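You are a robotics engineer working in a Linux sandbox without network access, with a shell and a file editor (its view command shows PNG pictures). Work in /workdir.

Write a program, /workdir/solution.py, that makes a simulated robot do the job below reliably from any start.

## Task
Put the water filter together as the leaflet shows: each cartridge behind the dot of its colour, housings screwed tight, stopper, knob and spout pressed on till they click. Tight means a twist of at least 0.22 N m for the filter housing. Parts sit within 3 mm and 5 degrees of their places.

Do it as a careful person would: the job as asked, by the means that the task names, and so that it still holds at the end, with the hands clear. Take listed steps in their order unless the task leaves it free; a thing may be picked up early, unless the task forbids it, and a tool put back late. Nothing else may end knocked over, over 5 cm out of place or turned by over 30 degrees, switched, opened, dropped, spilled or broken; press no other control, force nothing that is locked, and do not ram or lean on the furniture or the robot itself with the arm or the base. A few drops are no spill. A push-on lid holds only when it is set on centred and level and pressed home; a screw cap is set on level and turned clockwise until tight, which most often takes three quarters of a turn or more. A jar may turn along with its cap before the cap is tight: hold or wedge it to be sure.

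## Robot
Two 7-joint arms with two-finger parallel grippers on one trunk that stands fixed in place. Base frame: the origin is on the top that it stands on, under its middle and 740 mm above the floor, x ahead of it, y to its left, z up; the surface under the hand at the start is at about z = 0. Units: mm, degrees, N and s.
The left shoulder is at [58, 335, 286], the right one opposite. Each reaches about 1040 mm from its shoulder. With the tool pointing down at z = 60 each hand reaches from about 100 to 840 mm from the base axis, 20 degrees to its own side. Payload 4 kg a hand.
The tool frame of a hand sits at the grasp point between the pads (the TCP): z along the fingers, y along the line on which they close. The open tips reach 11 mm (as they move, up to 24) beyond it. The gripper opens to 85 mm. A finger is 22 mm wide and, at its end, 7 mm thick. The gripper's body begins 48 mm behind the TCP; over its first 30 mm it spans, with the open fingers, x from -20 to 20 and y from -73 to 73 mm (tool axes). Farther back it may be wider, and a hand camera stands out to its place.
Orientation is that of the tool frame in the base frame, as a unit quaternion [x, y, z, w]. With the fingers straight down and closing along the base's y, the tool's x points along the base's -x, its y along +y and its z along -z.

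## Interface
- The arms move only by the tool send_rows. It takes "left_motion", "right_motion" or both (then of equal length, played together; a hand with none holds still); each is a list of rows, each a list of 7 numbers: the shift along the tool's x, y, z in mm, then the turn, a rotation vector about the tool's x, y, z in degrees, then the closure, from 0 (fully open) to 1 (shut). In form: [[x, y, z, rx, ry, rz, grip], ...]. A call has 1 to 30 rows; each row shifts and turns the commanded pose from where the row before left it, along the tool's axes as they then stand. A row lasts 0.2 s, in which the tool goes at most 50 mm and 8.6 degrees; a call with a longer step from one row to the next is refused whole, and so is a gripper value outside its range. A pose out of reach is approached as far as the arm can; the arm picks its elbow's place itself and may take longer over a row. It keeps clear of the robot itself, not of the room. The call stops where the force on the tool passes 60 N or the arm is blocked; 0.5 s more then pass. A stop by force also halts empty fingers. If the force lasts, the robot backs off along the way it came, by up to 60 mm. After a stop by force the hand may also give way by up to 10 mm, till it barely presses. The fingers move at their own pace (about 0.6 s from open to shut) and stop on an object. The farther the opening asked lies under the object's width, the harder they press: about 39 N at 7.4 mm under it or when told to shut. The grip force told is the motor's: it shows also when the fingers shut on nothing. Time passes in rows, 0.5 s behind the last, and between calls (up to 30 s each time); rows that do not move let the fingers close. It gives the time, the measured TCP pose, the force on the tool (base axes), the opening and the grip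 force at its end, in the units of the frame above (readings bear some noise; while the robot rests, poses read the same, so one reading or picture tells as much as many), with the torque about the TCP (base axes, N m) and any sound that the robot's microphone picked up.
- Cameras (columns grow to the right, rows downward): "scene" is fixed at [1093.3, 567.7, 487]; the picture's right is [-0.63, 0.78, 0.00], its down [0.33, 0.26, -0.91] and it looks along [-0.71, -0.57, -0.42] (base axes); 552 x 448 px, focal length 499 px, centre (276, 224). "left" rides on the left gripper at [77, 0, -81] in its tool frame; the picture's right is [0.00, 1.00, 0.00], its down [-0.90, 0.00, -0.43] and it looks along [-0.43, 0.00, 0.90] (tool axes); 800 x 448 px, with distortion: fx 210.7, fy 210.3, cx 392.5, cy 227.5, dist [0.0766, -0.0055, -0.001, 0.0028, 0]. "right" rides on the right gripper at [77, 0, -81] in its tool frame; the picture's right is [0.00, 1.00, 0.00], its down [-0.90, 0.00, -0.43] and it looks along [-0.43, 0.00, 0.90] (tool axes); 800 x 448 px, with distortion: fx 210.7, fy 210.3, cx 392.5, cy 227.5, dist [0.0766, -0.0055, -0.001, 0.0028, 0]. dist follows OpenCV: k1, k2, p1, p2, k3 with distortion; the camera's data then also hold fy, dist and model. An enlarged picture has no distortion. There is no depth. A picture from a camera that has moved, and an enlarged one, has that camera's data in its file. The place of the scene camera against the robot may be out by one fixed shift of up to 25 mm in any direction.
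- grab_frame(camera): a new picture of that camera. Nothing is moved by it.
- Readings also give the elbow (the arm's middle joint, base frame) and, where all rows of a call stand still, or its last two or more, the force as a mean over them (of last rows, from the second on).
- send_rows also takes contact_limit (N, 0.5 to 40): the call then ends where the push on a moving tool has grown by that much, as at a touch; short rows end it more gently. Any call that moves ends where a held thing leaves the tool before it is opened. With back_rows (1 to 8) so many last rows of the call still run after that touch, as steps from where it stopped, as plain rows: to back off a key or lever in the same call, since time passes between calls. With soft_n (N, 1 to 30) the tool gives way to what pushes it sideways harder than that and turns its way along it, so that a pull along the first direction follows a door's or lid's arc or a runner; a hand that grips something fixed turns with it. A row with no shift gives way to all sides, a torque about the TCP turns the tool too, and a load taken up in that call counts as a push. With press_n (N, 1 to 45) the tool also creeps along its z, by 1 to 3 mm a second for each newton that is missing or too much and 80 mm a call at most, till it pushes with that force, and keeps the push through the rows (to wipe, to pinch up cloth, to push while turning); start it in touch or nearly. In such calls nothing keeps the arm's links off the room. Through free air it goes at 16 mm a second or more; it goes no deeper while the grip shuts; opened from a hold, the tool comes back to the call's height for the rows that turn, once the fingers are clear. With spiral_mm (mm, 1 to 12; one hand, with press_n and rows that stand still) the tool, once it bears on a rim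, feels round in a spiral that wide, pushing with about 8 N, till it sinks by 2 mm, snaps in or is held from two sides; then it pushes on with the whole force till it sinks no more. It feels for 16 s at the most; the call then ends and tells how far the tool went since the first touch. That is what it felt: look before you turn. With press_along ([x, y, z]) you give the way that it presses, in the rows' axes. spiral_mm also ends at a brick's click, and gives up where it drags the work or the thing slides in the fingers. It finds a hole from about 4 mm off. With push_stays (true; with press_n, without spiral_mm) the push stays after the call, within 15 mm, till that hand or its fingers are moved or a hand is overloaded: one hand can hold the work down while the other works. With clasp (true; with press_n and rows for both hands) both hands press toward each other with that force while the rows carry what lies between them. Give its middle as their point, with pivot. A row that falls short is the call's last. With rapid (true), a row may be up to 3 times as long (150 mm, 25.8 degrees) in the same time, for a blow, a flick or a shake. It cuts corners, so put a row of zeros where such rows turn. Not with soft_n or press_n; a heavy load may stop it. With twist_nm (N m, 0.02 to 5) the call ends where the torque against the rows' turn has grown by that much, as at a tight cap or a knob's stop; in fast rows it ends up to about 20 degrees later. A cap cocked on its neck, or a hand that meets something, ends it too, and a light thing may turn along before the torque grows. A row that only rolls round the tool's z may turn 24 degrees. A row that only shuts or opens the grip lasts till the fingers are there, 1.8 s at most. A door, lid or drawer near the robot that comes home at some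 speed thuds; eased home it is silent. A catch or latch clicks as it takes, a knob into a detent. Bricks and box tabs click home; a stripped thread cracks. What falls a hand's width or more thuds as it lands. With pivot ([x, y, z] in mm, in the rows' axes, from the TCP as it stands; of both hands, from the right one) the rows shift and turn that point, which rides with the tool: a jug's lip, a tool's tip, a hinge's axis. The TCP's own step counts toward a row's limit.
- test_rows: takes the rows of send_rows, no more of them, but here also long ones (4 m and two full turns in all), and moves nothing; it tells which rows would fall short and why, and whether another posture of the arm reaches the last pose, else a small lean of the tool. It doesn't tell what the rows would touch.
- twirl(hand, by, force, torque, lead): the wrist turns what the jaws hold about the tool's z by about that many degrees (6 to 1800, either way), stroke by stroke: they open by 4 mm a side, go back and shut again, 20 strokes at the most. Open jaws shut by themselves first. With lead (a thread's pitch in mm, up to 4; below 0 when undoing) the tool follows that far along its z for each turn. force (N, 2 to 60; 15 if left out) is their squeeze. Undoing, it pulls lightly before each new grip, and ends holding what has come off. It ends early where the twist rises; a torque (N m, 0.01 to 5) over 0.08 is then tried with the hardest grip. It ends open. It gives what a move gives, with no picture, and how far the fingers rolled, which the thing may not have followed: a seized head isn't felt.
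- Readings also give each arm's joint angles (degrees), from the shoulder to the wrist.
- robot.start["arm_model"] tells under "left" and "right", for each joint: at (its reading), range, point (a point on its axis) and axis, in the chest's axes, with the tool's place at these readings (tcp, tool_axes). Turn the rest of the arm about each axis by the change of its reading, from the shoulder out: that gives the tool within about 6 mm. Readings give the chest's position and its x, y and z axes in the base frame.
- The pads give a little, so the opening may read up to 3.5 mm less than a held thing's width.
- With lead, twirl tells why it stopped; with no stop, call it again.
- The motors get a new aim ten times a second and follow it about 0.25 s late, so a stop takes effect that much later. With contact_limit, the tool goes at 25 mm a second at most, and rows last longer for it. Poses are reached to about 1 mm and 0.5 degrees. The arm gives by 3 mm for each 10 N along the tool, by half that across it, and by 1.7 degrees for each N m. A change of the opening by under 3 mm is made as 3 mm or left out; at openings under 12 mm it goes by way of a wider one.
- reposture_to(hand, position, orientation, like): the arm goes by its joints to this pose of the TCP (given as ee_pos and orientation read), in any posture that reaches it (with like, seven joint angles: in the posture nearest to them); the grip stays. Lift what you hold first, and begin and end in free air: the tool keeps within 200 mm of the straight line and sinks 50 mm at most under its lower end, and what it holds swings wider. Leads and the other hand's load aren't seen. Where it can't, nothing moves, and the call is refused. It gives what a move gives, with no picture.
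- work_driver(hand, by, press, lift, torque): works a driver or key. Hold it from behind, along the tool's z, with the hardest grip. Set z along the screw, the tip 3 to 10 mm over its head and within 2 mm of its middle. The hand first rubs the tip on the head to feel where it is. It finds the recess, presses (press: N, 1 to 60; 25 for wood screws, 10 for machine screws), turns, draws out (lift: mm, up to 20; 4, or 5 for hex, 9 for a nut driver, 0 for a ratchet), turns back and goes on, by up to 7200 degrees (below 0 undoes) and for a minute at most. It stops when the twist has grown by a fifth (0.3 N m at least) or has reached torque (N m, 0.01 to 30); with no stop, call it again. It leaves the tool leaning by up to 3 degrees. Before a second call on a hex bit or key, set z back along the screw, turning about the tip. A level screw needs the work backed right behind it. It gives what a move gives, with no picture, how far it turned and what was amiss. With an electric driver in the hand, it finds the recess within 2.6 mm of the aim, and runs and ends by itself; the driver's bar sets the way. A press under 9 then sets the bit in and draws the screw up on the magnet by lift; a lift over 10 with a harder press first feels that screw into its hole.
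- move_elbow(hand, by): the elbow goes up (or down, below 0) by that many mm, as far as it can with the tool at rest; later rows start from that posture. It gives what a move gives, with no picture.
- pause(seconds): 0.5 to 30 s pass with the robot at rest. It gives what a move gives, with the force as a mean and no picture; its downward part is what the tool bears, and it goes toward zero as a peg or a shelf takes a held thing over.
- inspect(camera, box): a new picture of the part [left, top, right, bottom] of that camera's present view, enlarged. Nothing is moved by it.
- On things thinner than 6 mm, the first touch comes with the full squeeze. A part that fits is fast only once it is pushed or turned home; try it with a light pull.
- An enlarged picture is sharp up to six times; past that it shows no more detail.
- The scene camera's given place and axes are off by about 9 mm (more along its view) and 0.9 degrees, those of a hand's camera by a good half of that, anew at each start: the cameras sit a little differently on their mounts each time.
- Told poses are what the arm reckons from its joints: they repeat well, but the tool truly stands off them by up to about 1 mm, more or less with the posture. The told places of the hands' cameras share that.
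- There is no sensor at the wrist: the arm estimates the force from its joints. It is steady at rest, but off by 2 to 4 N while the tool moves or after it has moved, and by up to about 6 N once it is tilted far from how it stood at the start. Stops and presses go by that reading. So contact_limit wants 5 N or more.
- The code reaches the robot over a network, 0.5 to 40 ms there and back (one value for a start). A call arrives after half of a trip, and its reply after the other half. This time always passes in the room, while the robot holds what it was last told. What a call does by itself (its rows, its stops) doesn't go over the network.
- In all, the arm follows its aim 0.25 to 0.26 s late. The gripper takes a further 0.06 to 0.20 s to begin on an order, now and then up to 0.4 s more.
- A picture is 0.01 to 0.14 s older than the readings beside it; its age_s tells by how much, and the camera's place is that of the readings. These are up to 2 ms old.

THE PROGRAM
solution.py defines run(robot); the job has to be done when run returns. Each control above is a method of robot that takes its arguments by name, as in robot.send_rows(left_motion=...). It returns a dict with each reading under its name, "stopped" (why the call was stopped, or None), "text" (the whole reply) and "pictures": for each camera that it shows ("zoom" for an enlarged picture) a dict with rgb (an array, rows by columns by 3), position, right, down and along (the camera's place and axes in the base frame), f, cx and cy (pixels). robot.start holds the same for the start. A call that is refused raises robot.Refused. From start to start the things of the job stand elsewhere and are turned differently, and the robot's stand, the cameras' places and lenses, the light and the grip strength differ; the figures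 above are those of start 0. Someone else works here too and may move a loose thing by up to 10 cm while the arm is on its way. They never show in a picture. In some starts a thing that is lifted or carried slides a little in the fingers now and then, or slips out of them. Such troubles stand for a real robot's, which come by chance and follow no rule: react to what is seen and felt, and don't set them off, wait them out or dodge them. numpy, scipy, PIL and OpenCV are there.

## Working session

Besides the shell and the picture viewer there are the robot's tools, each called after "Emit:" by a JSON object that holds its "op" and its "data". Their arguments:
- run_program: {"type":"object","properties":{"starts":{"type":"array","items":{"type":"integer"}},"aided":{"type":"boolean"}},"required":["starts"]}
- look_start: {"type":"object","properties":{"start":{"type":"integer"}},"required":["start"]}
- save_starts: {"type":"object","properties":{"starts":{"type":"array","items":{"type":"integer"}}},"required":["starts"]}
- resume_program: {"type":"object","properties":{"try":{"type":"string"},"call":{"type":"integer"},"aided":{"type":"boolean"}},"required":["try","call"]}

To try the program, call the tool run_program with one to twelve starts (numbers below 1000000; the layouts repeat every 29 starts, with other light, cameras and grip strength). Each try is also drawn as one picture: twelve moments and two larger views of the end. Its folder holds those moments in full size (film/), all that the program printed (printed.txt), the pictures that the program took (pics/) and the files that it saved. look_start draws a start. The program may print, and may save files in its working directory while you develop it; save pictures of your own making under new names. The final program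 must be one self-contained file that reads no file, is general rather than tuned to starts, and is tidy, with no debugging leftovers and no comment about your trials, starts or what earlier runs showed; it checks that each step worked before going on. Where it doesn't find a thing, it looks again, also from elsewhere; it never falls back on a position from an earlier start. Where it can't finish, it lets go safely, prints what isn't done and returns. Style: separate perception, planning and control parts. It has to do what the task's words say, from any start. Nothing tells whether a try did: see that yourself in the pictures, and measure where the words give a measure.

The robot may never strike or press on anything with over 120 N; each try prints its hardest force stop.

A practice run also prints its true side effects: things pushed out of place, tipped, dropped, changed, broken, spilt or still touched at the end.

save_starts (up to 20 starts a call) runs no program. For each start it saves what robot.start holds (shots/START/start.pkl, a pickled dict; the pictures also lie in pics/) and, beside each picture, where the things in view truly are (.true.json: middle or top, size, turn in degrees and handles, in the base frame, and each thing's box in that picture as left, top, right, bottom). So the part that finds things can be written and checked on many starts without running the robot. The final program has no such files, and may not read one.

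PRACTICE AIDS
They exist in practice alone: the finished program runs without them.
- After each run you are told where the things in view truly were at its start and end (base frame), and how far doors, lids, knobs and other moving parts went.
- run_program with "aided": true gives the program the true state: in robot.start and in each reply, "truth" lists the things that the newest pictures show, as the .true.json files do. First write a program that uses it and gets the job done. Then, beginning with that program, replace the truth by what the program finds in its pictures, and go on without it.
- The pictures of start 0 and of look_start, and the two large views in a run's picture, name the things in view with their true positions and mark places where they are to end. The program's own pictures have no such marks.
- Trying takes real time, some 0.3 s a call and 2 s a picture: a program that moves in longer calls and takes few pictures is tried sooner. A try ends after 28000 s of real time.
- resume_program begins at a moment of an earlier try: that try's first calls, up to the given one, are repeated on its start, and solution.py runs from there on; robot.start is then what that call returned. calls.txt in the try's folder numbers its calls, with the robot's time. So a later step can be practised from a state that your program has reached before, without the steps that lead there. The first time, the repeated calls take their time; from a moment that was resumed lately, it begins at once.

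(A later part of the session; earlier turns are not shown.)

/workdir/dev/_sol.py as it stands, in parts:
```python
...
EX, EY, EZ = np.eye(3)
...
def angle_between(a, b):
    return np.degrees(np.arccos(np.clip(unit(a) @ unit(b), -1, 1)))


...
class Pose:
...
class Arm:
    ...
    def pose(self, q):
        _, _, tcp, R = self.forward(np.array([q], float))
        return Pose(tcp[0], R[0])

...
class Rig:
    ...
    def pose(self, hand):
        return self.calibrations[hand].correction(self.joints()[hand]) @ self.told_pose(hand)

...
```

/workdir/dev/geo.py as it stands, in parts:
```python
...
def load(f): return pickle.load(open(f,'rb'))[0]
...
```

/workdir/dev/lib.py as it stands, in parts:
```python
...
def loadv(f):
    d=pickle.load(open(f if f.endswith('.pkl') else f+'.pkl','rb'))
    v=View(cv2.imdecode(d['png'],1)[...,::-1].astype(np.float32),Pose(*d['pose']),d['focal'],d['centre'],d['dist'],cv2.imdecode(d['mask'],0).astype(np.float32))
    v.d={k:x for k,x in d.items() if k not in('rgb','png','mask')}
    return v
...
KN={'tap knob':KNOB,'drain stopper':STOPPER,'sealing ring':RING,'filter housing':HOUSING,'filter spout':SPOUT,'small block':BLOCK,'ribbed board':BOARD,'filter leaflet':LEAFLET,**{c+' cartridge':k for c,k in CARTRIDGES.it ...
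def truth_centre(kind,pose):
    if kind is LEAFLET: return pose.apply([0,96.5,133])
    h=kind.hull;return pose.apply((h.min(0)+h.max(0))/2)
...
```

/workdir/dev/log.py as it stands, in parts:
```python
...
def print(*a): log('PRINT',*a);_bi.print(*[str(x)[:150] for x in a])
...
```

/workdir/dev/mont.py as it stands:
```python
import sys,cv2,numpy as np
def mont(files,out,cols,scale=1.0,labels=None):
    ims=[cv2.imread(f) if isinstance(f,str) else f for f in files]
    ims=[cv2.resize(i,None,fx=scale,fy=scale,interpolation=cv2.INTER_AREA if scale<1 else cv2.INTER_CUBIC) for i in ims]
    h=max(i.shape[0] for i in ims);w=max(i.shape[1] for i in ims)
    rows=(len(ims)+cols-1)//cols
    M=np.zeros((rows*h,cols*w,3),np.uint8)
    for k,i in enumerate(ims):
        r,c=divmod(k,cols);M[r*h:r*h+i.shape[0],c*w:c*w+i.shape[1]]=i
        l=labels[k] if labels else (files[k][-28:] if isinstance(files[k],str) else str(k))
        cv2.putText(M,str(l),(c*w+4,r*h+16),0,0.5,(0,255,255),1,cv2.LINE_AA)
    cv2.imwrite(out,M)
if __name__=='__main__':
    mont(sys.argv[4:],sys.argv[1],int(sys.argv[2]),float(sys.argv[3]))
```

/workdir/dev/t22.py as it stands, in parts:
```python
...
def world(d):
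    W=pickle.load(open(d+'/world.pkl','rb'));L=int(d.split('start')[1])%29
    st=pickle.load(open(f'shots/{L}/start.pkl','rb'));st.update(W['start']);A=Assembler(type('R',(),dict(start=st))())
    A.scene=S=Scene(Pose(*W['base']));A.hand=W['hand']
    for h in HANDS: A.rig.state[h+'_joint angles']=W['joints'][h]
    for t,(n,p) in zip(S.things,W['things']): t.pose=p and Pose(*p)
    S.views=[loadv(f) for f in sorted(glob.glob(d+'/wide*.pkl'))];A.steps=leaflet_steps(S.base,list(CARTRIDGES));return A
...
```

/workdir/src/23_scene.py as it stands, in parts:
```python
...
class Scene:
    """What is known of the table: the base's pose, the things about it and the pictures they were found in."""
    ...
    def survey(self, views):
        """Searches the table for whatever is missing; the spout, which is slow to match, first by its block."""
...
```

```bash
cd /workdir && cat dev/log.py dev/lib.py dev/b.sh dev/sum.py; ls runs/043_start158 | head -40; ls runs/*/wide*.pkl | wc -l
```

```text
# ---- development logging (never part of the final file) ----
import time as _time, pickle as _pickle, traceback as _tb, builtins as _bi
np.set_printoptions(precision=1,suppress=True,linewidth=200)
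_LOG=open('log.txt','w');_T0=_time.process_time();_ST={'n':0,'pic':0,'truth':[],'depth':0,'fit':0}
def log(*a): _bi.print(*a,file=_LOG,flush=True)
def print(*a): log('PRINT',*a);_bi.print(*[str(x)[:150] for x in a])
_NAMES={'tap knob':KNOB,'drain stopper':STOPPER,'sealing ring':RING,'filter housing':HOUSING,'filter spout':SPOUT,'small block':BLOCK,'ribbed board':BOARD,'filter leaflet':LEAFLET,**{c+' cartridge':k for c,k in CARTRIDGES.items()}}
class _Spy:
    def __init__(s,robot): s._r=robot;s.start=robot.start;s.Refused=robot.Refused
    def __getattr__(s,name):
        def call(**a):
            _ST['n']+=1
            try: r=getattr(s._r,name)(**a)
            except s.Refused as e: log('   REFUSED',name,str(e)[:200]);raise
            if name in('inspect','grab_frame'):
                _ST['truth']=r.get('truth',[]);return r
            _ST['r']={k:v for k,v in r.items() if k.startswith(('left_','right_'))}
            h=a.get('hand') or ('left' if 'left_motion' in a else 'right')
            extra={k[:70]:v for k,v in r.items() if k not in('pictures','text','truth','time','stopped') and not k.startswith(('left_','right_','chest','stopped in','stops so')) and 'joints allow' not in k}
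            opts={k:v for k,v in a.items() if k not in('hand','left_motion','right_motion','position','orientation','like','press_along')}
            log(f"    #{_ST['n']} {r['time']:.0f}s {name[:4]} {h[0]} {r[h+'_ee_pos']} F{r[h+'_contact_force']} w{r[h+'_gripper_width']}",opts or '',(r['stopped'] or '').replace('the force on the tool changed by as much as was asked','TOUCH').split('; the commanded')[0][:200],str(extra)[:300] if extra else '',
                np.round(a['like']).astype(int).tolist() if 'like' in a else '',('dq %.0f'%np.abs(np.array(r[h+'_joint angles'])-a['like']).max()) if 'like' in a and np.abs(np.array(r[h+'_joint angles'])-a['like']).max()>4 else '')
            return r
        return call
def keep(name,view,**more):
    png=cv2.imencode('.png',view.rgb[...,::-1].clip(0,255).astype(np.uint8))[1];mask=cv2.imencode('.png',(view.free>.5).astype(np.uint8))[1]
    _pickle.dump(dict(png=png,mask=mask,pose=(view.pose.p,view.pose.R),focal=view.focal,centre=view.centre,dist=view.dist,readings=_ST.get('r'),**more),open(name+'.pkl','wb'))
def _centre(kind,pose):
    if kind is LEAFLET: return pose.apply([0,96.5,133])
    h=kind.hull;return pose.apply((h.min(0)+h.max(0))/2)
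def _err(kind,pose):
    T=[t for t in _ST['truth'] if _NAMES.get(t['name']) is kind]
    if not T: return ''
    t=min(T,key=lambda t:np.linalg.norm(_centre(kind,pose)-t['centre']))
    return f"err{_centre(kind,pose)-t['centre']} tilt {angle_between(pose.z,EZ):.0f}/{t['tilt']}"+(f" yaw {heading(pose.R[:,0]):.0f}/{t['yaw']}" if kind is SPOUT else '')
_fit=fit_closely
def fit_closely(kind,views,prior,spread,axes,hiders=()):
    pose,q=_fit(kind,views,prior,spread,axes,hiders)
    if True:
        _ST['fit']+=1;n=f"fit{_ST['fit']:03d}"
        log(f"   {n} {kind.name} v{len(views)} q{q:.2f} d{(pose.apply(kind.middle)-prior.apply(kind.middle))@axes} r{rotvec(pose.R@prior.R.T)@axes}",_err(kind,pose))
        keep(n,views[-1],kind=kind.name,prior=(prior.p,prior.R),result=(pose.p,pose.R),spread=spread,axes=axes,q=q,truth=_ST['truth'])
    return pose,q
def _trace(cls,name,show=lambda r:''):
    f=getattr(cls,name)
    def g(s,*a,**k):
        t=_time.process_time();log(' '*_ST['depth']+'>',name,*[x.name if isinstance(x,(Seat,Kind)) else x.kind.name if isinstance(x,Thing) else x for x in a if isinstance(x,(Seat,Thing,str,Kind))]);_ST['depth']+=1
        try: r=f(s,*a,**k)
        finally: _ST['depth']-=1
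        if show(r) or _time.process_time()-t>4: log(' '*_ST['depth']+'<',name,show(r),'cpu %.0f'%(_time.process_time()-t))
        return r
    setattr(cls,name,g)
def _showplan(r):
    if not r: return 'none'
    h,p,t=r;return f"{h} cost {p.cost:.0f} gripcost {p.grip.cost:.0f} z{p.grip.pose.z.round(2).tolist()} open {p.grip.opening} in{p.approach} lift{p.lift} q{p.posture.round()} to {t and t[0].p}"
for _n in('advance','tighten','regrip','take','carry','lower','let_go','put_away','seek','audit','screw_tight','calibrate','look_everywhere','back_off'): _trace(Assembler,_n)
for _n in('sits_home','press_from_above','press_home','lift','get_to_know'): _trace(Assembler,_n,str)
_trace(Assembler,'plan',_showplan)
_find=Scene.find
def _find2(s,things,views,area,least=LIKELY):
    kind=things[0].kind;t=_time.process_time();miss=[x for x in things if not x.pose];r=_find(s,things,views,area,least)
    if miss: log('   find',kind.name,[(round(float(x.quality),2),_centre(kind,x.pose).round().tolist(),round(angle_between(x.pose.z,EZ))) if x.pose else None for x in miss],'cpu %.0f'%(_time.process_time()-t))
    if miss and s.views is not views:
        _ST['pic']+=1
        for i,v in enumerate(views): keep(f"seek{_ST['pic']}_{i}",v,kind=kind.name,area=area,truth=_ST['truth'],things=[(x.kind.name,(x.pose.p,x.pose.R) if x.pose and x not in miss else None) for x in s.things])
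    return r
Scene.find=_find2
_gtk=Assembler.get_to_know
def _gtk2(s):
    r=_gtk(s);b=s.scene.base
    log('base',b.p,heading(b.R[:,0]),{h:c.errors.round(2).tolist() for h,c in s.rig.calibrations.items()})
    for i,v in enumerate(s.scene.views): keep(f'wide{i}',v)
    _pickle.dump(dict(base=(b.p,b.R),things=[(x.kind.name,(x.pose.p,x.pose.R) if x.pose else None) for x in s.scene.things],joints=s.rig.joints(),hand=s.hand,start={k:v for k,v in s.rig.robot.start.items() if k!='pictures'}),open('world.pkl','wb'))
    if SURVEY_ONLY: raise Trouble('survey only')
    return r
Assembler.get_to_know=_gtk2
_adj=adjust
def adjust(*a):
    r=_adj(*a);log('   marks',r[2],r[0].p);return r
_run=run
def run(robot):
    try: _run(_Spy(robot))
    except Exception as e: log(_tb.format_exc());_bi.print('CRASH',repr(e)[:200])
    finally: log('END cpu %.0f'%(_time.process_time()-_T0))
SURVEY_ONLY=False
# state dumps at each step, and resuming from them
_KS=list(dict.fromkeys(KIT));_GS=[g for k in GRIPS.values() for g in k]
def _dump(s):
    th=s.scene.things;P=lambda p:p and (p.p,p.R)
    _pickle.dump(dict(things=[(P(t.pose),t.mounted) for t in th],seats=[(x.name,x.part and th.index(x.part),x.attempts) for st in s.steps for x in st],base=P(s.scene.base),hand=s.hand,closure=s.rig.closure,
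        cal={h:(c.errors,c.gains) for h,c in s.rig.calibrations.items()},last={th.index(t):p for t,p in s.last_seen.items()},start=_ST.setdefault('start',None) or _ST.update(start=dict(s.rig.robot.start)) or _ST['start'] if not _ST.get('dumped') else None),open(f"state{_ST['n']}.pkl",'wb'));_ST['dumped']=1
_adv=Assembler.advance
def _adv2(s,seat): log('STATE',_ST['n']);_dump(s);return _adv(s,seat)
Assembler.advance=_adv2
def _loadv(f):
    d=_pickle.load(open(f,'rb'));return View(cv2.imdecode(d['png'],1)[...,::-1].astype(np.float32),Pose(*d['pose']),d['focal'],d['centre'],d['dist'],cv2.imdecode(d['mask'],0).astype(np.float32))
def restore(robot,run_dir,call=None):
    import glob,os,re
    d='/workdir/runs/'+run_dir;now=robot.start;spy=_Spy(robot);W=_pickle.load(open(d+'/world.pkl','rb'))
    S=[_pickle.load(open(f,'rb')) for f in glob.glob(d+'/state*.pkl')]
    spy.start=next((x['start'] for x in S if x['start']),None) or {**_pickle.load(open(f"/workdir/shots/{d.split('start')[1]}/start.pkl",'rb')),**W['start']}
    A=Assembler(spy);A.rig.state={**spy.start,**now};A.scene=sc=Scene(Pose(*W['base']));sc.views=[_loadv(f) for f in glob.glob(d+'/wide*.pkl')]
    if call is None:
        for t,(n,p) in zip(sc.things,W['things']): t.pose=p and Pose(*p)
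        for h,e in eval(re.search(r'\nbase .*?(\{.*\})',open(d+'/log.txt').read()).group(1)).items(): A.rig.calibrations[h].errors=np.array(e)
        A.steps=leaflet_steps(sc.base,list(CARTRIDGES));A.rig.closure={h:1-A.rig.width(h)/85 for h in HANDS};return A
    s=_pickle.load(open(f'{d}/state{call}.pkl','rb'));A.hand=s['hand'];A.rig.closure=s['closure'];_ST['n']=call
    for t,(p,m) in zip(sc.things,s['things']): t.pose,t.mounted=p and Pose(*p),m
    for h,(e,g) in s['cal'].items(): A.rig.calibrations[h].errors,A.rig.calibrations[h].gains=e,g
    A.steps=leaflet_steps(sc.base,[n.split()[0] for n,_,_ in s['seats'][5:8]]);A.last_seen={sc.things[i]:p for i,p in s['last'].items()}
    for x,(n,p,a) in zip(sum(A.steps,[]),s['seats']): x.part,x.attempts=p and sc.things[p],max(a-1,0)
    return A
def go_on(run_dir,call,until=None):
    """run the job on from a dumped state; stop once the named seat is filled"""
    def run(robot):
        try:
            A=restore(robot,run_dir,call)
            if until: A.steps=A.steps[:1+next(i for i,st in enumerate(A.steps) if any(until in x.name for x in st))];A.audit=lambda:None
            for stage in (A.fill_seats,A.leave):
                try: stage()
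                except (Trouble,Hopeless) as t: print('Stopped:',t)
            print('open:',[x.name for x in A.open_seats()])
        except Exception as e: log(_tb.format_exc());_bi.print('CRASH',repr(e)[:200])
        finally: log('END cpu %.0f'%(_time.process_time()-_T0))
    return run
for _n in('straddle','nudge'): _trace(Assembler,_n)
_guesses=Scene.guesses
def _guesses2(s,thing,views,area):
    kind=thing.kind;t=_time.process_time();r=_guesses(s,thing,views,area);_ST['pic']+=1
    log('   guesses',kind.name,[[(round(float(x.quality),2),round(float(getattr(x,'merit',0)),2),_centre(kind,x.pose).round().tolist(),round(angle_between(x.pose.z,EZ))) for x in p[:4]] for p in r[:3]],'cpu %.0f'%(_time.process_time()-t))
    log('   truth',[(t['centre'],t['tilt']) for t in _ST['truth'] if _NAMES.get(t['name']) is kind])
    for i,v in enumerate(views): keep(f"seek{_ST['pic']}_{i}",v,kind=kind.name,area=area,truth=_ST['truth'],things=[(x.kind.name,(x.pose.p,x.pose.R) if x.pose else None) for x in s.things])
    return r
Scene.guesses=_guesses2
_mer=Scene.merit
def _mer2(s,t,m):
    r=_mer(s,t,m);m.merit=r;return r
Scene.merit=_mer2
_idf=identify
def identify(rivals,views,solids):
    r=_idf(rivals,views,solids);log('   IDENT',r.kind.name,'q%.2f'%r.quality,_centre(r.kind,r.pose),_err(r.kind,r.pose));keep(f"ident{_ST['fit']:03d}",views[0]);return r
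def go_lost(run_dir,mounted,near,until):
    """runs without state dumps: the first `mounted` seats are filled, one part of the next is lost near a point"""
    def run(robot):
        try:
            A=restore(robot,run_dir);A.hand='left';seats=sum(A.steps,[]);free=lambda k:[t for t in A.scene.of_kind(k) if not t.mounted]
            for x in seats[:mounted]: x.fill(free(x.kind)[0])
            t=free(seats[mounted].kind)[0];t.pose=None;A.last_seen[t]=np.array(near,float)
            A.steps=A.steps[:1+next(i for i,st in enumerate(A.steps) if any(until in x.name for x in st))];A.audit=lambda:None
            for stage in (A.fill_seats,A.leave):
                try: stage()
                except (Trouble,Hopeless) as t: print('Stopped:',t)
            print('open:',[x.name for x in A.open_seats()])
        except Exception as e: log(_tb.format_exc());_bi.print('CRASH',repr(e)[:200])
    return run

DROPS={}   # practice only: kind name -> list of (which carry, share of the route) at which the fingers open
_carry=Assembler.carry;_NC=Counter()
def _carry2(s,targets):
    h=s.hold;name=h.thing.kind.name.split()[-1];_NC[name]+=1;share=dict(DROPS.get(name,[])).get(_NC[name])
    if share is not None:
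        P=s.planner(without=h.thing);pl=plan_placement(P,s.scene.thing_solids(h.thing),h.thing.kind,h.grip,targets,P.now)
        route=pl and P.route(pl.posture,laden(h.thing.kind,h.pose,h.grip.width),patience=6)
        if route:
            way=[P.now,*route];x=min(share*len(route),len(route)-1e-6);i=int(x)
            for q in way[1:i+1]+[way[i]+(x-i)*(way[i+1]-way[i])]*(x-i>.1): s.rig.swing(s.hand,q)
            log('DROP',name,s.tool.p,s.tool.z.round(1));w=1-(h.grip.width+12)/85
            s.rig.call('send_rows',**{s.hand+'_motion':[[0,0,0,0,0,0,w]]*3});s.rig.rest(s.hand);s.check_hold()
    return _carry(s,targets)
Assembler.carry=_carry2
def random_drops(run,names,count,always=()):
    def go(robot):
        r=np.random.default_rng(int(abs(robot.start['left_ee_pos'][2])*1000+SALT))
        for n in [*r.choice(names,count,replace=False),*always]: DROPS[str(n)]=[(int(r.integers(1,4)) if n in('ring','cartridge','housing') else 1,round(float(r.uniform(0,1)),2))]
        print(DROPS);run(robot)
    return go
SALT=0
def drop_each(names=('knob','stopper','ring','cartridge','housing','spout'),salt=0):
    """practice only: one seat of each kind, its part is let go once on the way"""
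    def run(robot):
        try:
            r=np.random.default_rng(int(abs(robot.start['left_ee_pos'][2])*1000+salt));A=Assembler(_Spy(robot));dots=A.get_to_know();A.steps=leaflet_steps(A.scene.base,dots);A.audit=lambda:None
            i=int(r.integers(3));seats=[*A.steps[0],A.steps[1][i],A.steps[2][i],A.steps[3][i],A.steps[4][0]];res=[]
            for seat in seats:
                n=seat.kind.name.split()[-1]
                if n not in names: continue
                DROPS[n]=[(1,round(float(r.uniform(0,1)),2))];A.open_seats=lambda:[] if seat.part else [seat]
                try: A.fill_seats()
                except (Trouble,Hopeless) as t: print('Stopped:',t)
                res.append((n,bool(seat.part),seat.attempts))
            A.leave();print(res)
        except Exception as e: log(_tb.format_exc());_bi.print('CRASH',repr(e)[:200])
        finally: log('END cpu %.0f'%(_time.process_time()-_T0))
    return run
import glob,pickle,sys,numpy as np,cv2
_src=''.join(open(f).read() for f in sorted(glob.glob('/workdir/src/[0-9]*.py')))
import types,linecache
_m=types.ModuleType('sol');sys.modules['sol']=_m
open('/workdir/dev/_sol.py','w').write(_src)
exec(compile(_src,'/workdir/dev/_sol.py','exec'),_m.__dict__)
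globals().update({k:v for k,v in _m.__dict__.items() if not k.startswith('__')})
from mont import mont
np.set_printoptions(precision=2,suppress=True,linewidth=170)
def loadv(f):
    d=pickle.load(open(f if f.endswith('.pkl') else f+'.pkl','rb'))
    v=View(cv2.imdecode(d['png'],1)[...,::-1].astype(np.float32),Pose(*d['pose']),d['focal'],d['centre'],d['dist'],cv2.imdecode(d['mask'],0).astype(np.float32))
    v.d={k:x for k,x in d.items() if k not in('rgb','png','mask')}
    return v
def draw(v,kind,pose,im=None,col=(0,255,0),hiders=()):
    im=bgr(v.rgb) if im is None else im
    p,t=outline(kind,pose,v.pose.p,200);P=pose.apply(p);P=P[unhidden(P,v.pose.p,hiders)]
    for q in v.project(P): cv2.circle(im,(int(round(q[0]*8)),int(round(q[1]*8))),6,col,-1,cv2.LINE_AA,3)
    return im
KN={'tap knob':KNOB,'drain stopper':STOPPER,'sealing ring':RING,'filter housing':HOUSING,'filter spout':SPOUT,'small block':BLOCK,'ribbed board':BOARD,'filter leaflet':LEAFLET,**{c+' cartridge':k for c,k in CARTRIDGES.items()}}
def truth_centre(kind,pose):
    if kind is LEAFLET: return pose.apply([0,96.5,133])
    h=kind.hull;return pose.apply((h.min(0)+h.max(0))/2)
def bgr(a,g=.8): return (255*(np.clip(a,0,255)/255.)**g)[...,::-1].astype(np.uint8).copy()
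def sideplan(v,pose,xr,zr,res,step=10):
    """plane through the axis of pose facing the camera, with grid"""
    z=pose.z;x=unit(np.cross(z,v.pose.p-pose.p));return gridplan(v,Pose(pose.p,np.c_[x,z,np.cross(x,z)]),xr,zr,res,step)
def gridplan(v,F,xr,zr,res,step=10):
    c=F@Pose([np.mean(xr),np.mean(zr),0]);im=bgr(v.plan(c,((xr[1]-xr[0])/2,(zr[1]-zr[0])/2),res,v.rgb))[::-1].copy()
    for a in range(int(np.ceil(xr[0]/step))*step,xr[1],step):
        for b in range(int(np.ceil(zr[0]/step))*step,zr[1],step):
            cv2.circle(im,(int(round((a-xr[0])/res)),int(round((zr[1]-b)/res))),1,(0,0,255) if a==0 or b==0 else (0,255,0),-1)
    return im
cd /workdir; cat src/[0-9]*.py dev/log.py > solution.py; [ -n "$1" ] && echo "$1" >> solution.py; python3 -c "import ast;ast.parse(open('solution.py').read())"
import sys,re,numpy as np
for d in sys.argv[1:]:
    L=open(d+'/log.txt').read().split('\n');print('==',d,L[-2][:80]);cur=''
    for l in L:
        s=l.strip()
        if s.startswith('> advance'): cur=s[10:]
        show=False
        if s.startswith(('PRINT','REFUSED','> seek','> put_away','> regrip','Traceback','> look_every')) or s.endswith('Error') or 'False cpu' in s: show=True
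        if s.startswith('#'):
            F=np.array(eval(re.search(r'F(\[.*?\])',s).group(1)))
            if 'press_n' not in s and 'twir' not in s and np.abs(F).max()>11: show=True
            if 'spiral' in s or "'press_n': 10" in s or ' dq ' in s and int(s.split(' dq ')[1])>12: show=True
            if 'heard' in s and 'snap' not in s: show=True
            if 'stopped' in s and 'TOUCH' not in s and 'torque asked' not in s: show=True
        m=re.search(r'q(\d\.\d+) d.*err\[(.*?)\]',s)
        if m and (float(m.group(1))<.42 or np.abs(np.array(m.group(2).split(),float)*[1,1,.6]).max()>1.5): show=True
        m=re.search(r'cpu (\d+)$',s)
        if m and s.startswith('< plan') and (int(m.group(1))>15 or 'none' in s): show=True
        if show: print('  ',cur[:9],'|',re.sub(r' +',' ',s)[:170])
calls.txt
film
film.png
fit001.pkl
fit002.pkl
fit003.pkl
fit004.pkl
fit005.pkl
fit006.pkl
fit007.pkl
fit008.pkl
fit009.pkl
fit010.pkl
fit011.pkl
fit012.pkl
fit013.pkl
fit014.pkl
fit015.pkl
fit016.pkl
fit017.pkl
fit018.pkl
fit019.pkl
fit020.pkl
fit021.pkl
fit022.pkl
fit023.pkl
fit024.pkl
fit025.pkl
fit026.pkl
fit027.pkl
fit028.pkl
fit029.pkl
fit030.pkl
fit031.pkl
fit032.pkl
fit033.pkl
fit034.pkl
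fit035.pkl
fit036.pkl
fit037.pkl
555
```

```bash
cd /workdir && for d in runs/*/; do if [ -f $d/world.pkl ] && [ -f $d/wide0.pkl ]; then echo -n "$(basename $d) "; fi; done; echo; grep -l "survey" dev/t*.py; python3 - <<'E'
import pickle
W=pickle.load(open('runs/043_start158/world.pkl','rb'))
print(W.keys(), W['start'].keys())
for t in W['start'].get('truth',[]): print({k:v for k,v in t.items() if k!='boxes'})
E
ls runs/043_start158 | grep -v -E '^(fit|state|seek|ident)'; grep -n "find " runs/043_start158/log.txt | head -20;  grep -n "find " runs/043_start161/log.txt | head -20; ls shots | tr '\n' ' '
```

```text
012_start31 012_start37 012_start41 012_start42 012_start43 012_start45 012_start51 012_start56 013_start60 013_start63 016_start58 016_start60 016_start63 016_start68 017_start58 017_start60 017_start63 017_start68 019_start100 019_start103 019_start109 019_start114 019_start88 019_start90 019_start92 020_start100 020_start103 020_start109 020_start88 020_start91 020_start98 020_start99 029_start103 029_start116 029_start118 029_start122 029_start123 029_start88 029_start91 031_start124 031_start125 031_start126 031_start130 031_start131 031_start133 031_start134 038_start135 038_start136 038_start137 038_start139 038_start140 039_start141 039_start142 039_start143 039_start144 040_start145 040_start147 040_start149 040_start152 041_start153 041_start154 041_start155 041_start156 043_start157 043_start158 043_start159 043_start160 043_start161 
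dev/t21.py
dict_keys(['base', 'things', 'joints', 'hand', 'start']) dict_keys(['stopped', 'text', 'time', 'left_ee_pos', 'left_orientation', 'left_contact_force', 'left_moment', 'left_gripper_width', 'left_gripper_force', 'left_joint angles', 'left_elbow', 'right_ee_pos', 'right_orientation', 'right_contact_force', 'right_moment', 'right_gripper_width', 'right_gripper_force', 'right_joint angles', 'right_elbow', 'chest position', 'chest axes', 'truth', 'arm_model'])
{'name': 'sealing ring', 'centre': [180.0, 218.0, 19.0], 'size': [56.0, 56.0, 4.0], 'yaw': -81.0, 'tilt': 0, 'foot_top_z': [17.0, 21.0]}
{'name': 'white cartridge', 'centre': [313.0, 242.0, 44.0], 'size': [36.0, 34.0, 88.0], 'yaw': -109.0, 'tilt': 0, 'foot_top_z': [0.0, 88.0]}
{'name': 'sealing ring', 'centre': [192.0, 140.0, 19.0], 'size': [56.0, 56.0, 4.0], 'yaw': -81.0, 'tilt': 0, 'foot_top_z': [17.0, 21.0]}
{'name': 'black cartridge', 'centre': [397.0, 207.0, 44.0], 'size': [36.0, 34.0, 88.0], 'yaw': -73.0, 'tilt': 0, 'foot_top_z': [0.0, 88.0]}
{'name': 'sealing ring', 'centre': [204.0, 63.0, 19.0], 'size': [56.0, 56.0, 4.0], 'yaw': -81.0, 'tilt': 0, 'foot_top_z': [17.0, 21.0]}
{'name': 'orange cartridge', 'centre': [317.0, 313.0, 44.0], 'size': [36.0, 34.0, 88.0], 'yaw': -122.0, 'tilt': 0, 'foot_top_z': [0.0, 88.0]}
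{'name': 'filter housing', 'centre': [304.0, -235.0, 62.0], 'size': [57.0, 57.0, 124.0], 'yaw': -79.0, 'tilt': 0, 'foot_top_z': [0.0, 124.0]}
{'name': 'filter housing', 'centre': [389.0, -243.0, 27.0], 'size': [57.0, 57.0, 124.0], 'yaw': 92.0, 'tilt': 91, 'foot_top_z': [-2.0, 57.0]}
{'name': 'filter housing', 'centre': [274.0, -379.0, 27.0], 'size': [57.0, 57.0, 124.0], 'yaw': 30.0, 'tilt': 91, 'foot_top_z': [-2.0, 57.0]}
{'name': 'filter spout', 'centre': [128.0, -169.0, 73.0], 'size': [66.0, 32.0, 124.0], 'yaw': -76.0, 'tilt': 0, 'foot_top_z': [11.0, 135.0]}
{'name': 'drain stopper', 'centre': [107.0, -84.0, 25.0], 'size': [18.0, 18.0, 29.0], 'yaw': -76.0, 'tilt': 0, 'foot_top_z': [11.0, 40.0]}
{'name': 'tap knob', 'centre': [230.0, -62.0, 11.0], 'size': [29.0, 29.0, 21.0], 'yaw': -106.0, 'tilt': 0, 'foot_top_z': [0.0, 21.0]}
{'name': 'filter leaflet', 'centre': [533.0, -128.0, 133.0], 'size': [420.0, 193.0, 265.0], 'yaw': -91.0, 'tilt': 0, 'foot_top_z': [0.0, 265.0]}
{'name': 'ribbed board', 'centre': [192.0, 140.0, 9.0], 'size': [230.0, 80.0, 17.0], 'yaw': -81.0, 'tilt': 0, 'foot_top_z': [0.0, 17.0]}
{'name': 'small block', 'centre': [115.0, -118.0, 11.0], 'size': [120.0, 70.0, 22.0], 'yaw': -76.0, 'tilt': 0, 'foot_top_z': [0.0, 22.0]}
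calls.txt
film
film.png
log.txt
pics
printed.txt
solution.py
wide0.pkl
wide1.pkl
wide2.pkl
wide3.pkl
wide4.pkl
wide5.pkl
wide6.pkl
wide7.pkl
world.pkl
51:   find leaflet [(0.85, [533.0, -127.0, 134.0], 0)] cpu 2
52:   find block [(0.75, [115.0, -118.0, 11.0], 0)] cpu 8
53:   find board [(0.55, [191.0, 141.0, 9.0], 0)] cpu 15
54:   find housing [(0.76, [303.0, -235.0, 62.0], 0), (0.71, [389.0, -242.0, 27.0], 92), (0.58, [275.0, -378.0, 27.0], 91)] cpu 8
55:   find white cartridge [(0.69, [312.0, 243.0, 44.0], 0)] cpu 2
56:   find black cartridge [(0.79, [396.0, 209.0, 44.0], 0)] cpu 1
57:   find orange cartridge [(0.72, [315.0, 314.0, 44.0], 0)] cpu 1
58:   find ring [(0.66, [204.0, 64.0, 19.0], 0), (0.65, [178.0, 218.0, 19.0], 0), (0.64, [191.0, 141.0, 19.0], 0)] cpu 2
59:   find stopper [(0.6, [106.0, -84.0, 37.0], 180)] cpu 6
60:   find spout [(0.55, [128.0, -167.0, 73.0], 0)] cpu 3
61:   find knob [(0.77, [229.0, -61.0, 11.0], 0)] cpu 2
615:   find white cartridge [None] cpu 2
833:   find block [None] cpu 0
1011:   find white cartridge [None] cpu 1
1168:   find white cartridge [None] cpu 1
1254:   find white cartridge [None] cpu 1
1333:   find white cartridge [None] cpu 2
1490:   find white cartridge [None] cpu 1
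1654:   find white cartridge [None] cpu 1
1734:   find white cartridge [None] cpu 1
45:   find leaflet [(0.95, [367.0, -247.0, 134.0], 0)] cpu 2
46:   find block [(0.74, [427.0, 213.0, 11.0], 0)] cpu 7
47:   find board [(0.58, [636.0, 138.0, 8.0], 0)] cpu 14
48:   find housing [(0.8, [227.0, -59.0, 62.0], 0), (0.75, [122.0, -69.0, 62.0], 0), (0.74, [338.0, 105.0, 62.0], 0)] cpu 2
49:   find white cartridge [(0.81, [685.0, 46.0, 44.0], 0)] cpu 2
50:   find black cartridge [(0.84, [654.0, -123.0, 44.0], 0)] cpu 1
51:   find orange cartridge [(0.63, [754.0, 31.0, 44.0], 0)] cpu 0
52:   find ring [(0.73, [558.0, 142.0, 19.0], 0), (0.67, [636.0, 138.0, 19.0], 0), (0.61, [715.0, 134.0, 19.0], 0)] cpu 3
53:   find stopper [(0.6, [460.0, 222.0, 36.0], 180)] cpu 7
54:   find spout [(0.59, [333.0, 202.0, 12.0], 96)] cpu 20
55:   find knob [(0.82, [-120.0, -61.0, 11.0], 0)] cpu 1
0 1 10 103 11 12 13 14 15 16 17 18 19 2 20 21 22 23 24 25 26 27 28 3 4 5 6 7 8 88 9 91 
```

```bash
cd /workdir && diff <(cat bak/src_06/[0-9]*.py) <(cat src/[0-9]*.py) | head -220
```

```text
214c214,215
<     finger += [[x, y + 5.5, tip - z, 5.5] for x in (-6, 6) for z in (19, 29)]
---
>     finger += [[x, y + 3.6, tip - z, 3.6] for x in (-7.5, 7.5) for z in (17, 24, 31)]
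>     finger += [[x, y + 9, tip - z, radius] for x in (-3.5, 3.5) for z, radius in ((10, 4), (17, 4.5), (26, 6))]
271,272c272,273
< STOPPER = Kind("stopper", "red", stack((3.8, 0, 11), (8.9, 11, 27.6), (7.6, 27.6, 29)),
<                [(11, 8.9), (27.6, 8.6), (29, 7.2)])
---
> STOPPER = Kind("stopper", "red", stack((3, 0, 3), (4.5, 3, 11), (8.9, 11, 27.6), (7.6, 27.6, 29)),
>                [(0, 2.8), (11, 8.9), (27.6, 8.6), (29, 7.2)])
834,835c835,837
< def colour_share(kind, views, pose):
<     inner = pose.apply(filling(kind))
---
> def colour_share(kind, views, pose, depths=(0,)):
>     """How much of a thing shows its colour, at points that lie some shares of the way in toward its middle."""
>     inner = pose.apply(np.vstack([filling(kind) * (1 - depth) + kind.middle * depth for depth in depths]))
860a863
>     origin: np.ndarray = None   # where its middle was when it was first gripped
905a909,915
> def level_under(point, solids):
>     """The height of the first solid that lies under a point."""
>     heights = np.arange(point[2], -2, -0.5)
>     plumb = point * [1, 1, 0] + heights[:, None] * EZ
>     return heights[(clearance(solids, plumb[:, None], 0.0) < 0).argmax()] if len(heights) else 0.0
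> 
> 
937c947
<     """The thing that fits close views best near any of some rival matches; it is taken to lean only if that shows."""
---
>     """The thing that fits close views best near any of some rival matches, or lying flat in the place of the first."""
938a949,956
> 
>     def refit(pose):
>         match = Thing(kind, *fit_closely(kind, views, pose, *freedom(kind, pose, 3.0), solids))
>         match.quality = 0 if match.overlaps(solids) else match.quality - 0.04 * leans(pose)
>         if kind is STOPPER:     # the rings and the drain's washer have outlines much like its own
>             match.quality *= ramp(colour_share(kind, views, match.pose, (0, 0.75)), 0.6, 0.9)
>         return match
> 
939a958,961
>     if kind in (KNOB, STOPPER):
>         spot = Pose([*first.middle[:2], level_under(first.middle, solids)])
>         rests = [rate(kind, views, spot @ rest, solids) for rest in standing(kind) + fallen(kind)]
>         poses += [rest.pose for rest in sorted(rests, key=lambda rest: -rest.quality)[:4]]
941,943c963
<     fits = [Thing(kind, *fit_closely(kind, views, pose, *freedom(kind, pose, 3.0), solids)) for pose in poses]
<     scores = [0 if match.overlaps(solids) else match.quality - 0.04 * leans(pose) for match, pose in zip(fits, poses)]
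<     return replace(fits[np.argmax(scores)], quality=max(scores))
---
>     return max(map(refit, poses), key=lambda match: match.quality)
999,1001c1019,1021
<     def find(self, kind, views, area, least=LIKELY):
<         """Searches an area for the missing things of a kind; tells whether all are found."""
<         missing, solids, found = [thing for thing in self.of_kind(kind) if not thing.pose], self.solids(), []
---
>     def find(self, things, views, area, least=LIKELY):
>         """Searches an area for those of some like things that are missing; tells whether all are found."""
>         kind, missing, solids, found = things[0].kind, [thing for thing in things if not thing.pose], self.solids(), []
1011c1031,1038
<     def guesses(self, kind, views, area):
---
>     def merit(self, thing, match):
>         """How good a match for a lost part is, less what the survey showed there while the part was elsewhere."""
>         origins = [other.origin for other in self.of_kind(thing.kind) if other.origin is not None]
>         if thing.origin is None or np.linalg.norm(origins - match.middle, axis=1).min() < 30:
>             return match.quality
>         return match.quality - 0.5 * rate(thing.kind, self.views, match.pose, room_solids(self.base)).quality
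> 
>     def guesses(self, thing, views, area):
1013c1040,1041
<         haunts, solids, places = [*self.haunts(kind, area), (area, leaning(kind, 3))], self.solids(), []
---
>         kind, solids, places = thing.kind, self.solids(), []
>         haunts = [*self.haunts(kind, area), (area, leaning(kind, 3))]
1023c1051
<         return places
---
>         return sorted(places, key=lambda place: -self.merit(thing, place[0]))
1029,1031c1057,1059
<             block = self.of_kind(BLOCK)[0]
<             if not (kind is SPOUT and block.pose and self.find(kind, views, self.around(block.middle, 119))):
<                 self.find(kind, views, TABLE_AREA)
---
>             things, block = self.of_kind(kind), self.of_kind(BLOCK)[0]
>             if not (kind is SPOUT and block.pose and self.find(things, views, self.around(block.middle, 119))):
>                 self.find(things, views, TABLE_AREA)
1050c1078
<                 self.find(thing.kind, views, self.around(before.p, 119), SURE)
---
>                 self.find([thing], views, self.around(before.p, 119), SURE)
1238a1267,1271
>     @property
>     def release(self):
>         """The opening that lets the part go; a finger inside a ring has little room."""
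>         return self.width + (5 if self.width < 9 else 9)
> 
1324,1325c1357,1358
<     """A random few ways to lay a part on spots of the table without turning it over, each as a list of poses."""
<     kind, rests = thing.kind, fallen(thing.kind)
---
>     """A random few ways to lay a part just over spots of the table without turning it over, each a list of poses."""
>     kind, rests = thing.kind, fallen(thing.kind, 2.5)
1356c1389,1391
<     clear = planner.hand_clearance([tool.shifted(shove) for shove in shoves], hand_spheres(RING_OPENING)) > 3.2
---
>     tools, spheres = [tool.shifted(shove) for shove in shoves], hand_spheres(RING_OPENING)
>     tips = spheres[spheres[:, 2] > fingertip(RING_OPENING) - 5]
>     clear = (planner.hand_clearance(tools, tips) > 3.2) & (planner.hand_clearance(tools, spheres) > 0.3)
1384c1419
<     for target, tool, fits in zip(targets, tools, fitting(planner, tools, (grip.width + 9, grip.width))):
---
>     for target, tool, fits in zip(targets, tools, fitting(planner, tools, (grip.release, grip.width))):
1390c1425
<         way_back = way_down and planner.way_out(tool, hand_spheres(grip.width + 9), [-tool.z], 70)
---
>         way_back = way_down and planner.way_out(tool, hand_spheres(grip.release), [-tool.z], 70)
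1780c1815
<     def sightings(self, kind, near):
---
>     def sightings(self, thing, near):
1786,1787c1821,1822
<             for rivals in scene.guesses(kind, views, area)[:3] if views else []:
<                 points = np.vstack([rival.pose.apply(kind.hull) for rival in rivals[:4]])
---
>             for rivals in scene.guesses(thing, views, area)[:3] if views else []:
>                 points = np.vstack([rival.pose.apply(thing.kind.hull) for rival in rivals[:4]])
1794c1829
<         best = Thing(thing.kind, quality=PRESENT + 0.05)
---
>         best, merit = None, 0.75 * PRESENT
1796,1798c1831,1834
<             for sighting in self.sightings(thing.kind, near):
<                 best = max(best, sighting, key=lambda match: match.quality)
<                 if best.quality > GOOD:
---
>             for sighting in self.sightings(thing, near):
>                 if sighting.quality > PRESENT + 0.05 and self.scene.merit(thing, sighting) > merit:
>                     best, merit = sighting, self.scene.merit(thing, sighting)
>                 if merit > GOOD:
1800c1836
<             if best.pose:
---
>             if best:
1930a1967,1968
>         if thing.origin is None:
>             thing.origin = thing.middle
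2006,2007c2044,2045
<         if self.rig.width(self.hand) < hold.grip.width + 6:
<             self.rig.set_opening(self.hand, hold.grip.width + 9)
---
>         if self.rig.width(self.hand) < hold.grip.release - 3:
>             self.rig.set_opening(self.hand, hold.grip.release)
2098c2136
< ATTEMPTS = 14
---
> ATTEMPTS = 24
2166c2204,2207
<         return self.nudge(things[0], roomier_shifts(self.scene.solids(things[0])[1:], things[0]))
---
>         thing = things[0]
>         spots = spare_spots(self.scene, thing, thing.middle * [1, 1, 0])
>         toward_spots = [40 * unit((spot - thing.middle) * [1, 1, 0]) for spot in spots]
>         return self.nudge(thing, roomier_shifts(self.scene.solids(thing)[1:], thing) + toward_spots)
2178a2220
>         thing.pose = thing.pose.raised(-thing.pose.apply(thing.kind.hull)[:, 2].min())
```

```bash
cd /workdir && cat > dev/t50.py <<'E'
"""offline survey of some kinds on all saved runs: t50.py part nparts kinds..."""
import sys,os,time,json;sys.path.insert(0,'dev')
from lib import *
part,n=int(sys.argv[1]),int(sys.argv[2]);names=sys.argv[3].split(',');only=sys.argv[4:]
runs=[d for d in sorted(glob.glob('runs/0*')) if os.path.exists(d+'/world.pkl') and os.path.exists(d+'/wide0.pkl') and d>'runs/016']
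if only: runs=[d for d in runs if any(o in d for o in only)]
def truth(d,W):
    T=list(W['start'].get('truth') or [])
    s=int(d.split('start')[1])%29
    for f in glob.glob(f'shots/{s}/pics/*.true.json')+glob.glob(f'shots/{s}/*.true.json'):
        J=json.load(open(f));J=J if isinstance(J,list) else next(v for v in J.values() if isinstance(v,list))
        T+=[t for t in J if 'centre' in t]
    return T
for d in runs[part::n]:
    W=pickle.load(open(d+'/world.pkl','rb'));sc=Scene(Pose(*W['base']));views=[loadv(f) for f in sorted(glob.glob(d+'/wide*.pkl'))]
    for t,(nm,p) in zip(sc.things,W['things']): t.pose=p and nm not in names and 'all' not in names and Pose(*p) or None
    miss=[t for t in sc.things if not t.pose];t0=time.process_time();sc.survey(views);T=truth(d,W);out=[]
    for t in miss:
        if not t.pose: out.append(f'{t.kind.name} NONE!!');continue
        c=truth_centre(t.kind,t.pose);L=[x for x in T if KN.get(x['name']) is t.kind]
        if not L: out.append(f'{t.kind.name} q{t.quality:.2f} ?');continue
        x=min(L,key=lambda x:np.linalg.norm(c-x['centre']));e=np.linalg.norm(c-x['centre']);tl=angle_between(t.pose.z,EZ)
        bad=e>6 or min(abs(tl-x['tilt']),abs(180-tl-x['tilt']) if t.kind.reversible else 999)>20
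        out.append(f"{t.kind.name[:7]} q{t.quality:.2f} e{e:.0f}"+(f" BAD!! {c.round()} t{tl:.0f} true {x['centre']} t{x['tilt']}" if bad else ''))
    print(d[5:],'L%d'%(int(d.split('start')[1])%29),' | '.join(out),'%.0fs'%(time.process_time()-t0),flush=True)
E
ls shots/3 shots/3/pics; head -c 400 shots/3/pics/000_scene.true.json; echo; export OMP_NUM_THREADS=1; (timeout 560 python3 dev/t50.py 0 2 stopper,knob > dev/o/s0.txt 2>&1 & timeout 560 python3 dev/t50.py 1 2 stopper,knob > dev/o/s1.txt 2>&1; wait); sort dev/o/s0.txt dev/o/s1.txt
```

```text
shots/3:
pics
start.pkl

shots/3/pics:
000_left.json
000_left.png
000_left.true.json
000_right.json
000_right.png
000_right.true.json
000_scene.json
000_scene.png
000_scene.true.json
{"time_s": 0.0, "things": [{"name": "sealing ring", "centre": [428.0, 420.0, 19.0], "size": [56.0, 56.0, 4.0], "yaw": -118.0, "tilt": 0, "foot_top_z": [17.0, 21.0], "box": [159, 242, 171, 251]}, {"name": "white cartridge", "centre": [530.0, 323.0, 44.0], "size": [36.0, 34.0, 88.0], "yaw": 69.0, "tilt": 0, "foot_top_z": [0.0, 88.0], "box": [201, 210, 215, 246]}, {"name": "sealing ring", "centre": [
016_start58 L0 stopper q0.60 e11 BAD!! [488. 181.  36.] t180 true [489.0, 180.0, 25.0] t0 | knob q0.75 e1 9s
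016_start60 L2 stopper q0.69 e11 BAD!! [420. 216.  36.] t180 true [420.0, 217.0, 25.0] t0 | knob q0.85 e1 8s
016_start63 L5 stopper q0.68 e11 BAD!! [140.   8.  36.] t180 true [139.0, 8.0, 25.0] t0 | knob q0.82 e1 8s
016_start68 L10 stopper q0.54 e11 BAD!! [435. 157.  36.] t180 true [435.0, 157.0, 25.0] t0 | knob q0.72 e0 9s
017_start58 L0 stopper q0.60 e12 BAD!! [488. 181.  36.] t180 true [489.0, 180.0, 25.0] t0 | knob q0.75 e1 9s
017_start60 L2 stopper q0.70 e11 BAD!! [420. 217.  36.] t180 true [420.0, 217.0, 25.0] t0 | knob q0.84 e0 8s
017_start63 L5 stopper q0.67 e12 BAD!! [139.   8.  37.] t180 true [139.0, 8.0, 25.0] t0 | knob q0.82 e2 8s
017_start68 L10 stopper q0.55 e11 BAD!! [435. 156.  36.] t180 true [435.0, 157.0, 25.0] t0 | knob q0.73 e1 8s
019_start100 L13 stopper q0.67 e11 BAD!! [107. -85.  36.] t180 true [107.0, -84.0, 25.0] t0 | knob q0.83 e1 7s
019_start103 L16 stopper q0.61 e11 BAD!! [461. 222.  36.] t180 true [462.0, 222.0, 25.0] t0 | knob q0.76 e1 8s
019_start109 L22 stopper q0.64 e12 BAD!! [ 128. -136.   37.] t180 true [127.0, -136.0, 25.0] t0 | knob q0.81 e1 7s
019_start114 L27 stopper q0.65 e11 BAD!! [461. 183.  36.] t180 true [462.0, 183.0, 25.0] t0 | knob q0.80 e1 8s
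019_start88 L1 stopper q0.56 e11 BAD!! [342. 106.  36.] t180 true [341.0, 106.0, 25.0] t0 | knob q0.76 e1 9s
019_start90 L3 stopper q0.59 e11 BAD!! [209. 130.  36.] t180 true [209.0, 130.0, 25.0] t0 | knob q0.79 e1 8s
019_start92 L5 stopper q0.58 e12 BAD!! [140.   8.  36.] t180 true [139.0, 8.0, 25.0] t0 | knob q0.80 e1 8s
020_start100 L13 stopper q0.69 e11 BAD!! [107. -84.  36.] t180 true [107.0, -84.0, 25.0] t0 | knob q0.80 e0 8s
020_start103 L16 stopper q0.63 e11 BAD!! [461. 222.  36.] t180 true [462.0, 222.0, 25.0] t0 | knob q0.74 e1 8s
020_start109 L22 stopper q0.61 e12 BAD!! [ 127. -136.   37.] t180 true [127.0, -136.0, 25.0] t0 | knob q0.81 e1 7s
020_start88 L1 stopper q0.51 e12 BAD!! [342. 105.  37.] t180 true [341.0, 106.0, 25.0] t0 | knob q0.75 e1 9s
020_start91 L4 stopper q0.54 e12 BAD!! [406.  90.  37.] t180 true [406.0, 90.0, 25.0] t0 | knob q0.80 e0 8s
020_start98 L11 stopper q0.54 e11 BAD!! [446.  99.  36.] t180 true [445.0, 100.0, 25.0] t0 | knob q0.76 e1 7s
020_start99 L12 stopper q0.60 e11 BAD!! [443. 193.  36.] t180 true [443.0, 194.0, 25.0] t0 | knob q0.75 e1 8s
029_start103 L16 stopper q0.63 e11 BAD!! [461. 222.  36.] t180 true [462.0, 222.0, 25.0] t0 | knob q0.76 e1 7s
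029_start116 L0 stopper q0.59 e11 BAD!! [488. 180.  36.] t180 true [489.0, 180.0, 25.0] t0 | knob q0.74 e1 8s
029_start118 L2 stopper q0.71 e11 BAD!! [420. 217.  36.] t180 true [420.0, 217.0, 25.0] t0 | knob q0.85 e0 7s
029_start122 L6 stopper q0.56 e11 BAD!! [396. 148.  36.] t180 true [397.0, 148.0, 25.0] t0 | knob q0.77 e1 7s
029_start123 L7 stopper q0.57 e11 BAD!! [432. 166.  36.] t180 true [431.0, 168.0, 25.0] t0 | knob q0.78 e2 8s
029_start88 L1 stopper q0.51 e12 BAD!! [342. 106.  37.] t180 true [341.0, 106.0, 25.0] t0 | knob q0.75 e1 9s
029_start91 L4 stopper q0.54 e11 BAD!! [406.  90.  36.] t180 true [406.0, 90.0, 25.0] t0 | knob q0.80 e1 7s
031_start124 L8 stopper q0.57 e11 BAD!! [405. 118.  36.] t180 true [405.0, 117.0, 25.0] t0 | knob q0.78 e1 7s
031_start125 L9 stopper q0.52 e11 BAD!! [404.  94.  36.] t180 true [404.0, 93.0, 25.0] t0 | knob q0.80 e1 8s
031_start126 L10 stopper q0.59 e11 BAD!! [435. 156.  36.] t180 true [435.0, 157.0, 25.0] t0 | knob q0.80 e1 8s
031_start130 L14 stopper q0.64 e11 BAD!! [491. 184.  36.] t180 true [492.0, 184.0, 25.0] t0 | knob q0.82 e1 7s
031_start131 L15 stopper q0.57 e11 BAD!! [407. 151.  36.] t180 true [408.0, 152.0, 25.0] t0 | knob q0.79 e1 8s
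031_start133 L17 stopper q0.64 e11 BAD!! [155. 177.  36.] t180 true [155.0, 177.0, 25.0] t0 | knob q0.80 e1 7s
031_start134 L18 stopper q0.49 e11 BAD!! [402. 136.  36.] t180 true [402.0, 136.0, 25.0] t0 | knob q0.64 e1 8s
038_start135 L19 stopper q0.53 e11 BAD!! [209. 132.  36.] t180 true [209.0, 132.0, 25.0] t0 | knob q0.73 e1 8s
038_start136 L20 stopper q0.55 e11 BAD!! [406. 117.  36.] t180 true [406.0, 116.0, 25.0] t0 | knob q0.82 e1 7s
038_start137 L21 stopper q0.51 e11 BAD!! [204. 207.  36.] t180 true [203.0, 207.0, 25.0] t0 | knob q0.76 e1 7s
038_start139 L23 stopper q0.60 e11 BAD!! [475. 162.  36.] t180 true [475.0, 162.0, 25.0] t0 | knob q0.71 e0 8s
038_start140 L24 stopper q0.42 e11 BAD!! [421. 187.  36.] t180 true [422.0, 186.0, 25.0] t0 | knob q0.73 e2 8s
039_start141 L25 stopper q0.64 e11 BAD!! [175. 188.  36.] t180 true [174.0, 189.0, 25.0] t0 | knob q0.82 e1 8s
039_start142 L26 stopper q0.65 e11 BAD!! [480. 201.  36.] t180 true [481.0, 201.0, 25.0] t0 | knob q0.79 e0 8s
039_start143 L27 stopper q0.56 e11 BAD!! [461. 182.  36.] t180 true [462.0, 183.0, 25.0] t0 | knob q0.70 e1 8s
039_start144 L28 stopper q0.58 e11 BAD!! [168. 154.  36.] t180 true [168.0, 155.0, 25.0] t0 | knob q0.82 e1 7s
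040_start145 L0 stopper q0.61 e11 BAD!! [488. 180.  36.] t180 true [489.0, 180.0, 25.0] t0 | knob q0.81 e1 8s
040_start147 L2 stopper q0.68 e11 BAD!! [419. 219.  36.] t180 true [420.0, 217.0, 25.0] t0 | knob q0.83 e3 7s
040_start149 L4 stopper q0.50 e11 BAD!! [406.  90.  36.] t180 true [406.0, 90.0, 25.0] t0 | knob q0.73 e0 8s
040_start152 L7 stopper q0.57 e11 BAD!! [432. 167.  36.] t180 true [431.0, 168.0, 25.0] t0 | knob q0.76 e1 8s
041_start153 L8 stopper q0.49 e11 BAD!! [404. 118.  36.] t180 true [404.0, 118.0, 25.0] t0 | knob q0.68 e1 7s
041_start154 L9 stopper q0.54 e11 BAD!! [404.  93.  36.] t180 true [404.0, 93.0, 25.0] t0 | knob q0.82 e1 8s
041_start155 L10 stopper q0.58 e11 BAD!! [434. 157.  36.] t180 true [435.0, 157.0, 25.0] t0 | knob q0.79 e0 8s
041_start156 L11 stopper q0.52 e11 BAD!! [446. 100.  36.] t180 true [445.0, 100.0, 25.0] t0 | knob q0.78 e0 8s
043_start157 L12 stopper q0.63 e11 BAD!! [443. 193.  36.] t180 true [443.0, 193.0, 25.0] t0 | knob q0.80 e1 8s
043_start158 L13 stopper q0.61 e12 BAD!! [106. -84.  37.] t180 true [107.0, -84.0, 25.0] t0 | knob q0.77 e1 8s
043_start159 L14 stopper q0.57 e11 BAD!! [492. 184.  36.] t180 true [492.0, 184.0, 25.0] t0 | knob q0.73 e1 8s
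043_start160 L15 stopper q0.54 e11 BAD!! [407. 153.  36.] t180 true [408.0, 152.0, 25.0] t0 | knob q0.79 e2 8s
043_start161 L16 stopper q0.60 e12 BAD!! [460. 222.  36.] t180 true [462.0, 222.0, 25.0] t0 | knob q0.81 e577 BAD!! [-120.  -61.   11.] t0 true [428.0, 121.0, 11.0] t0 7s
```

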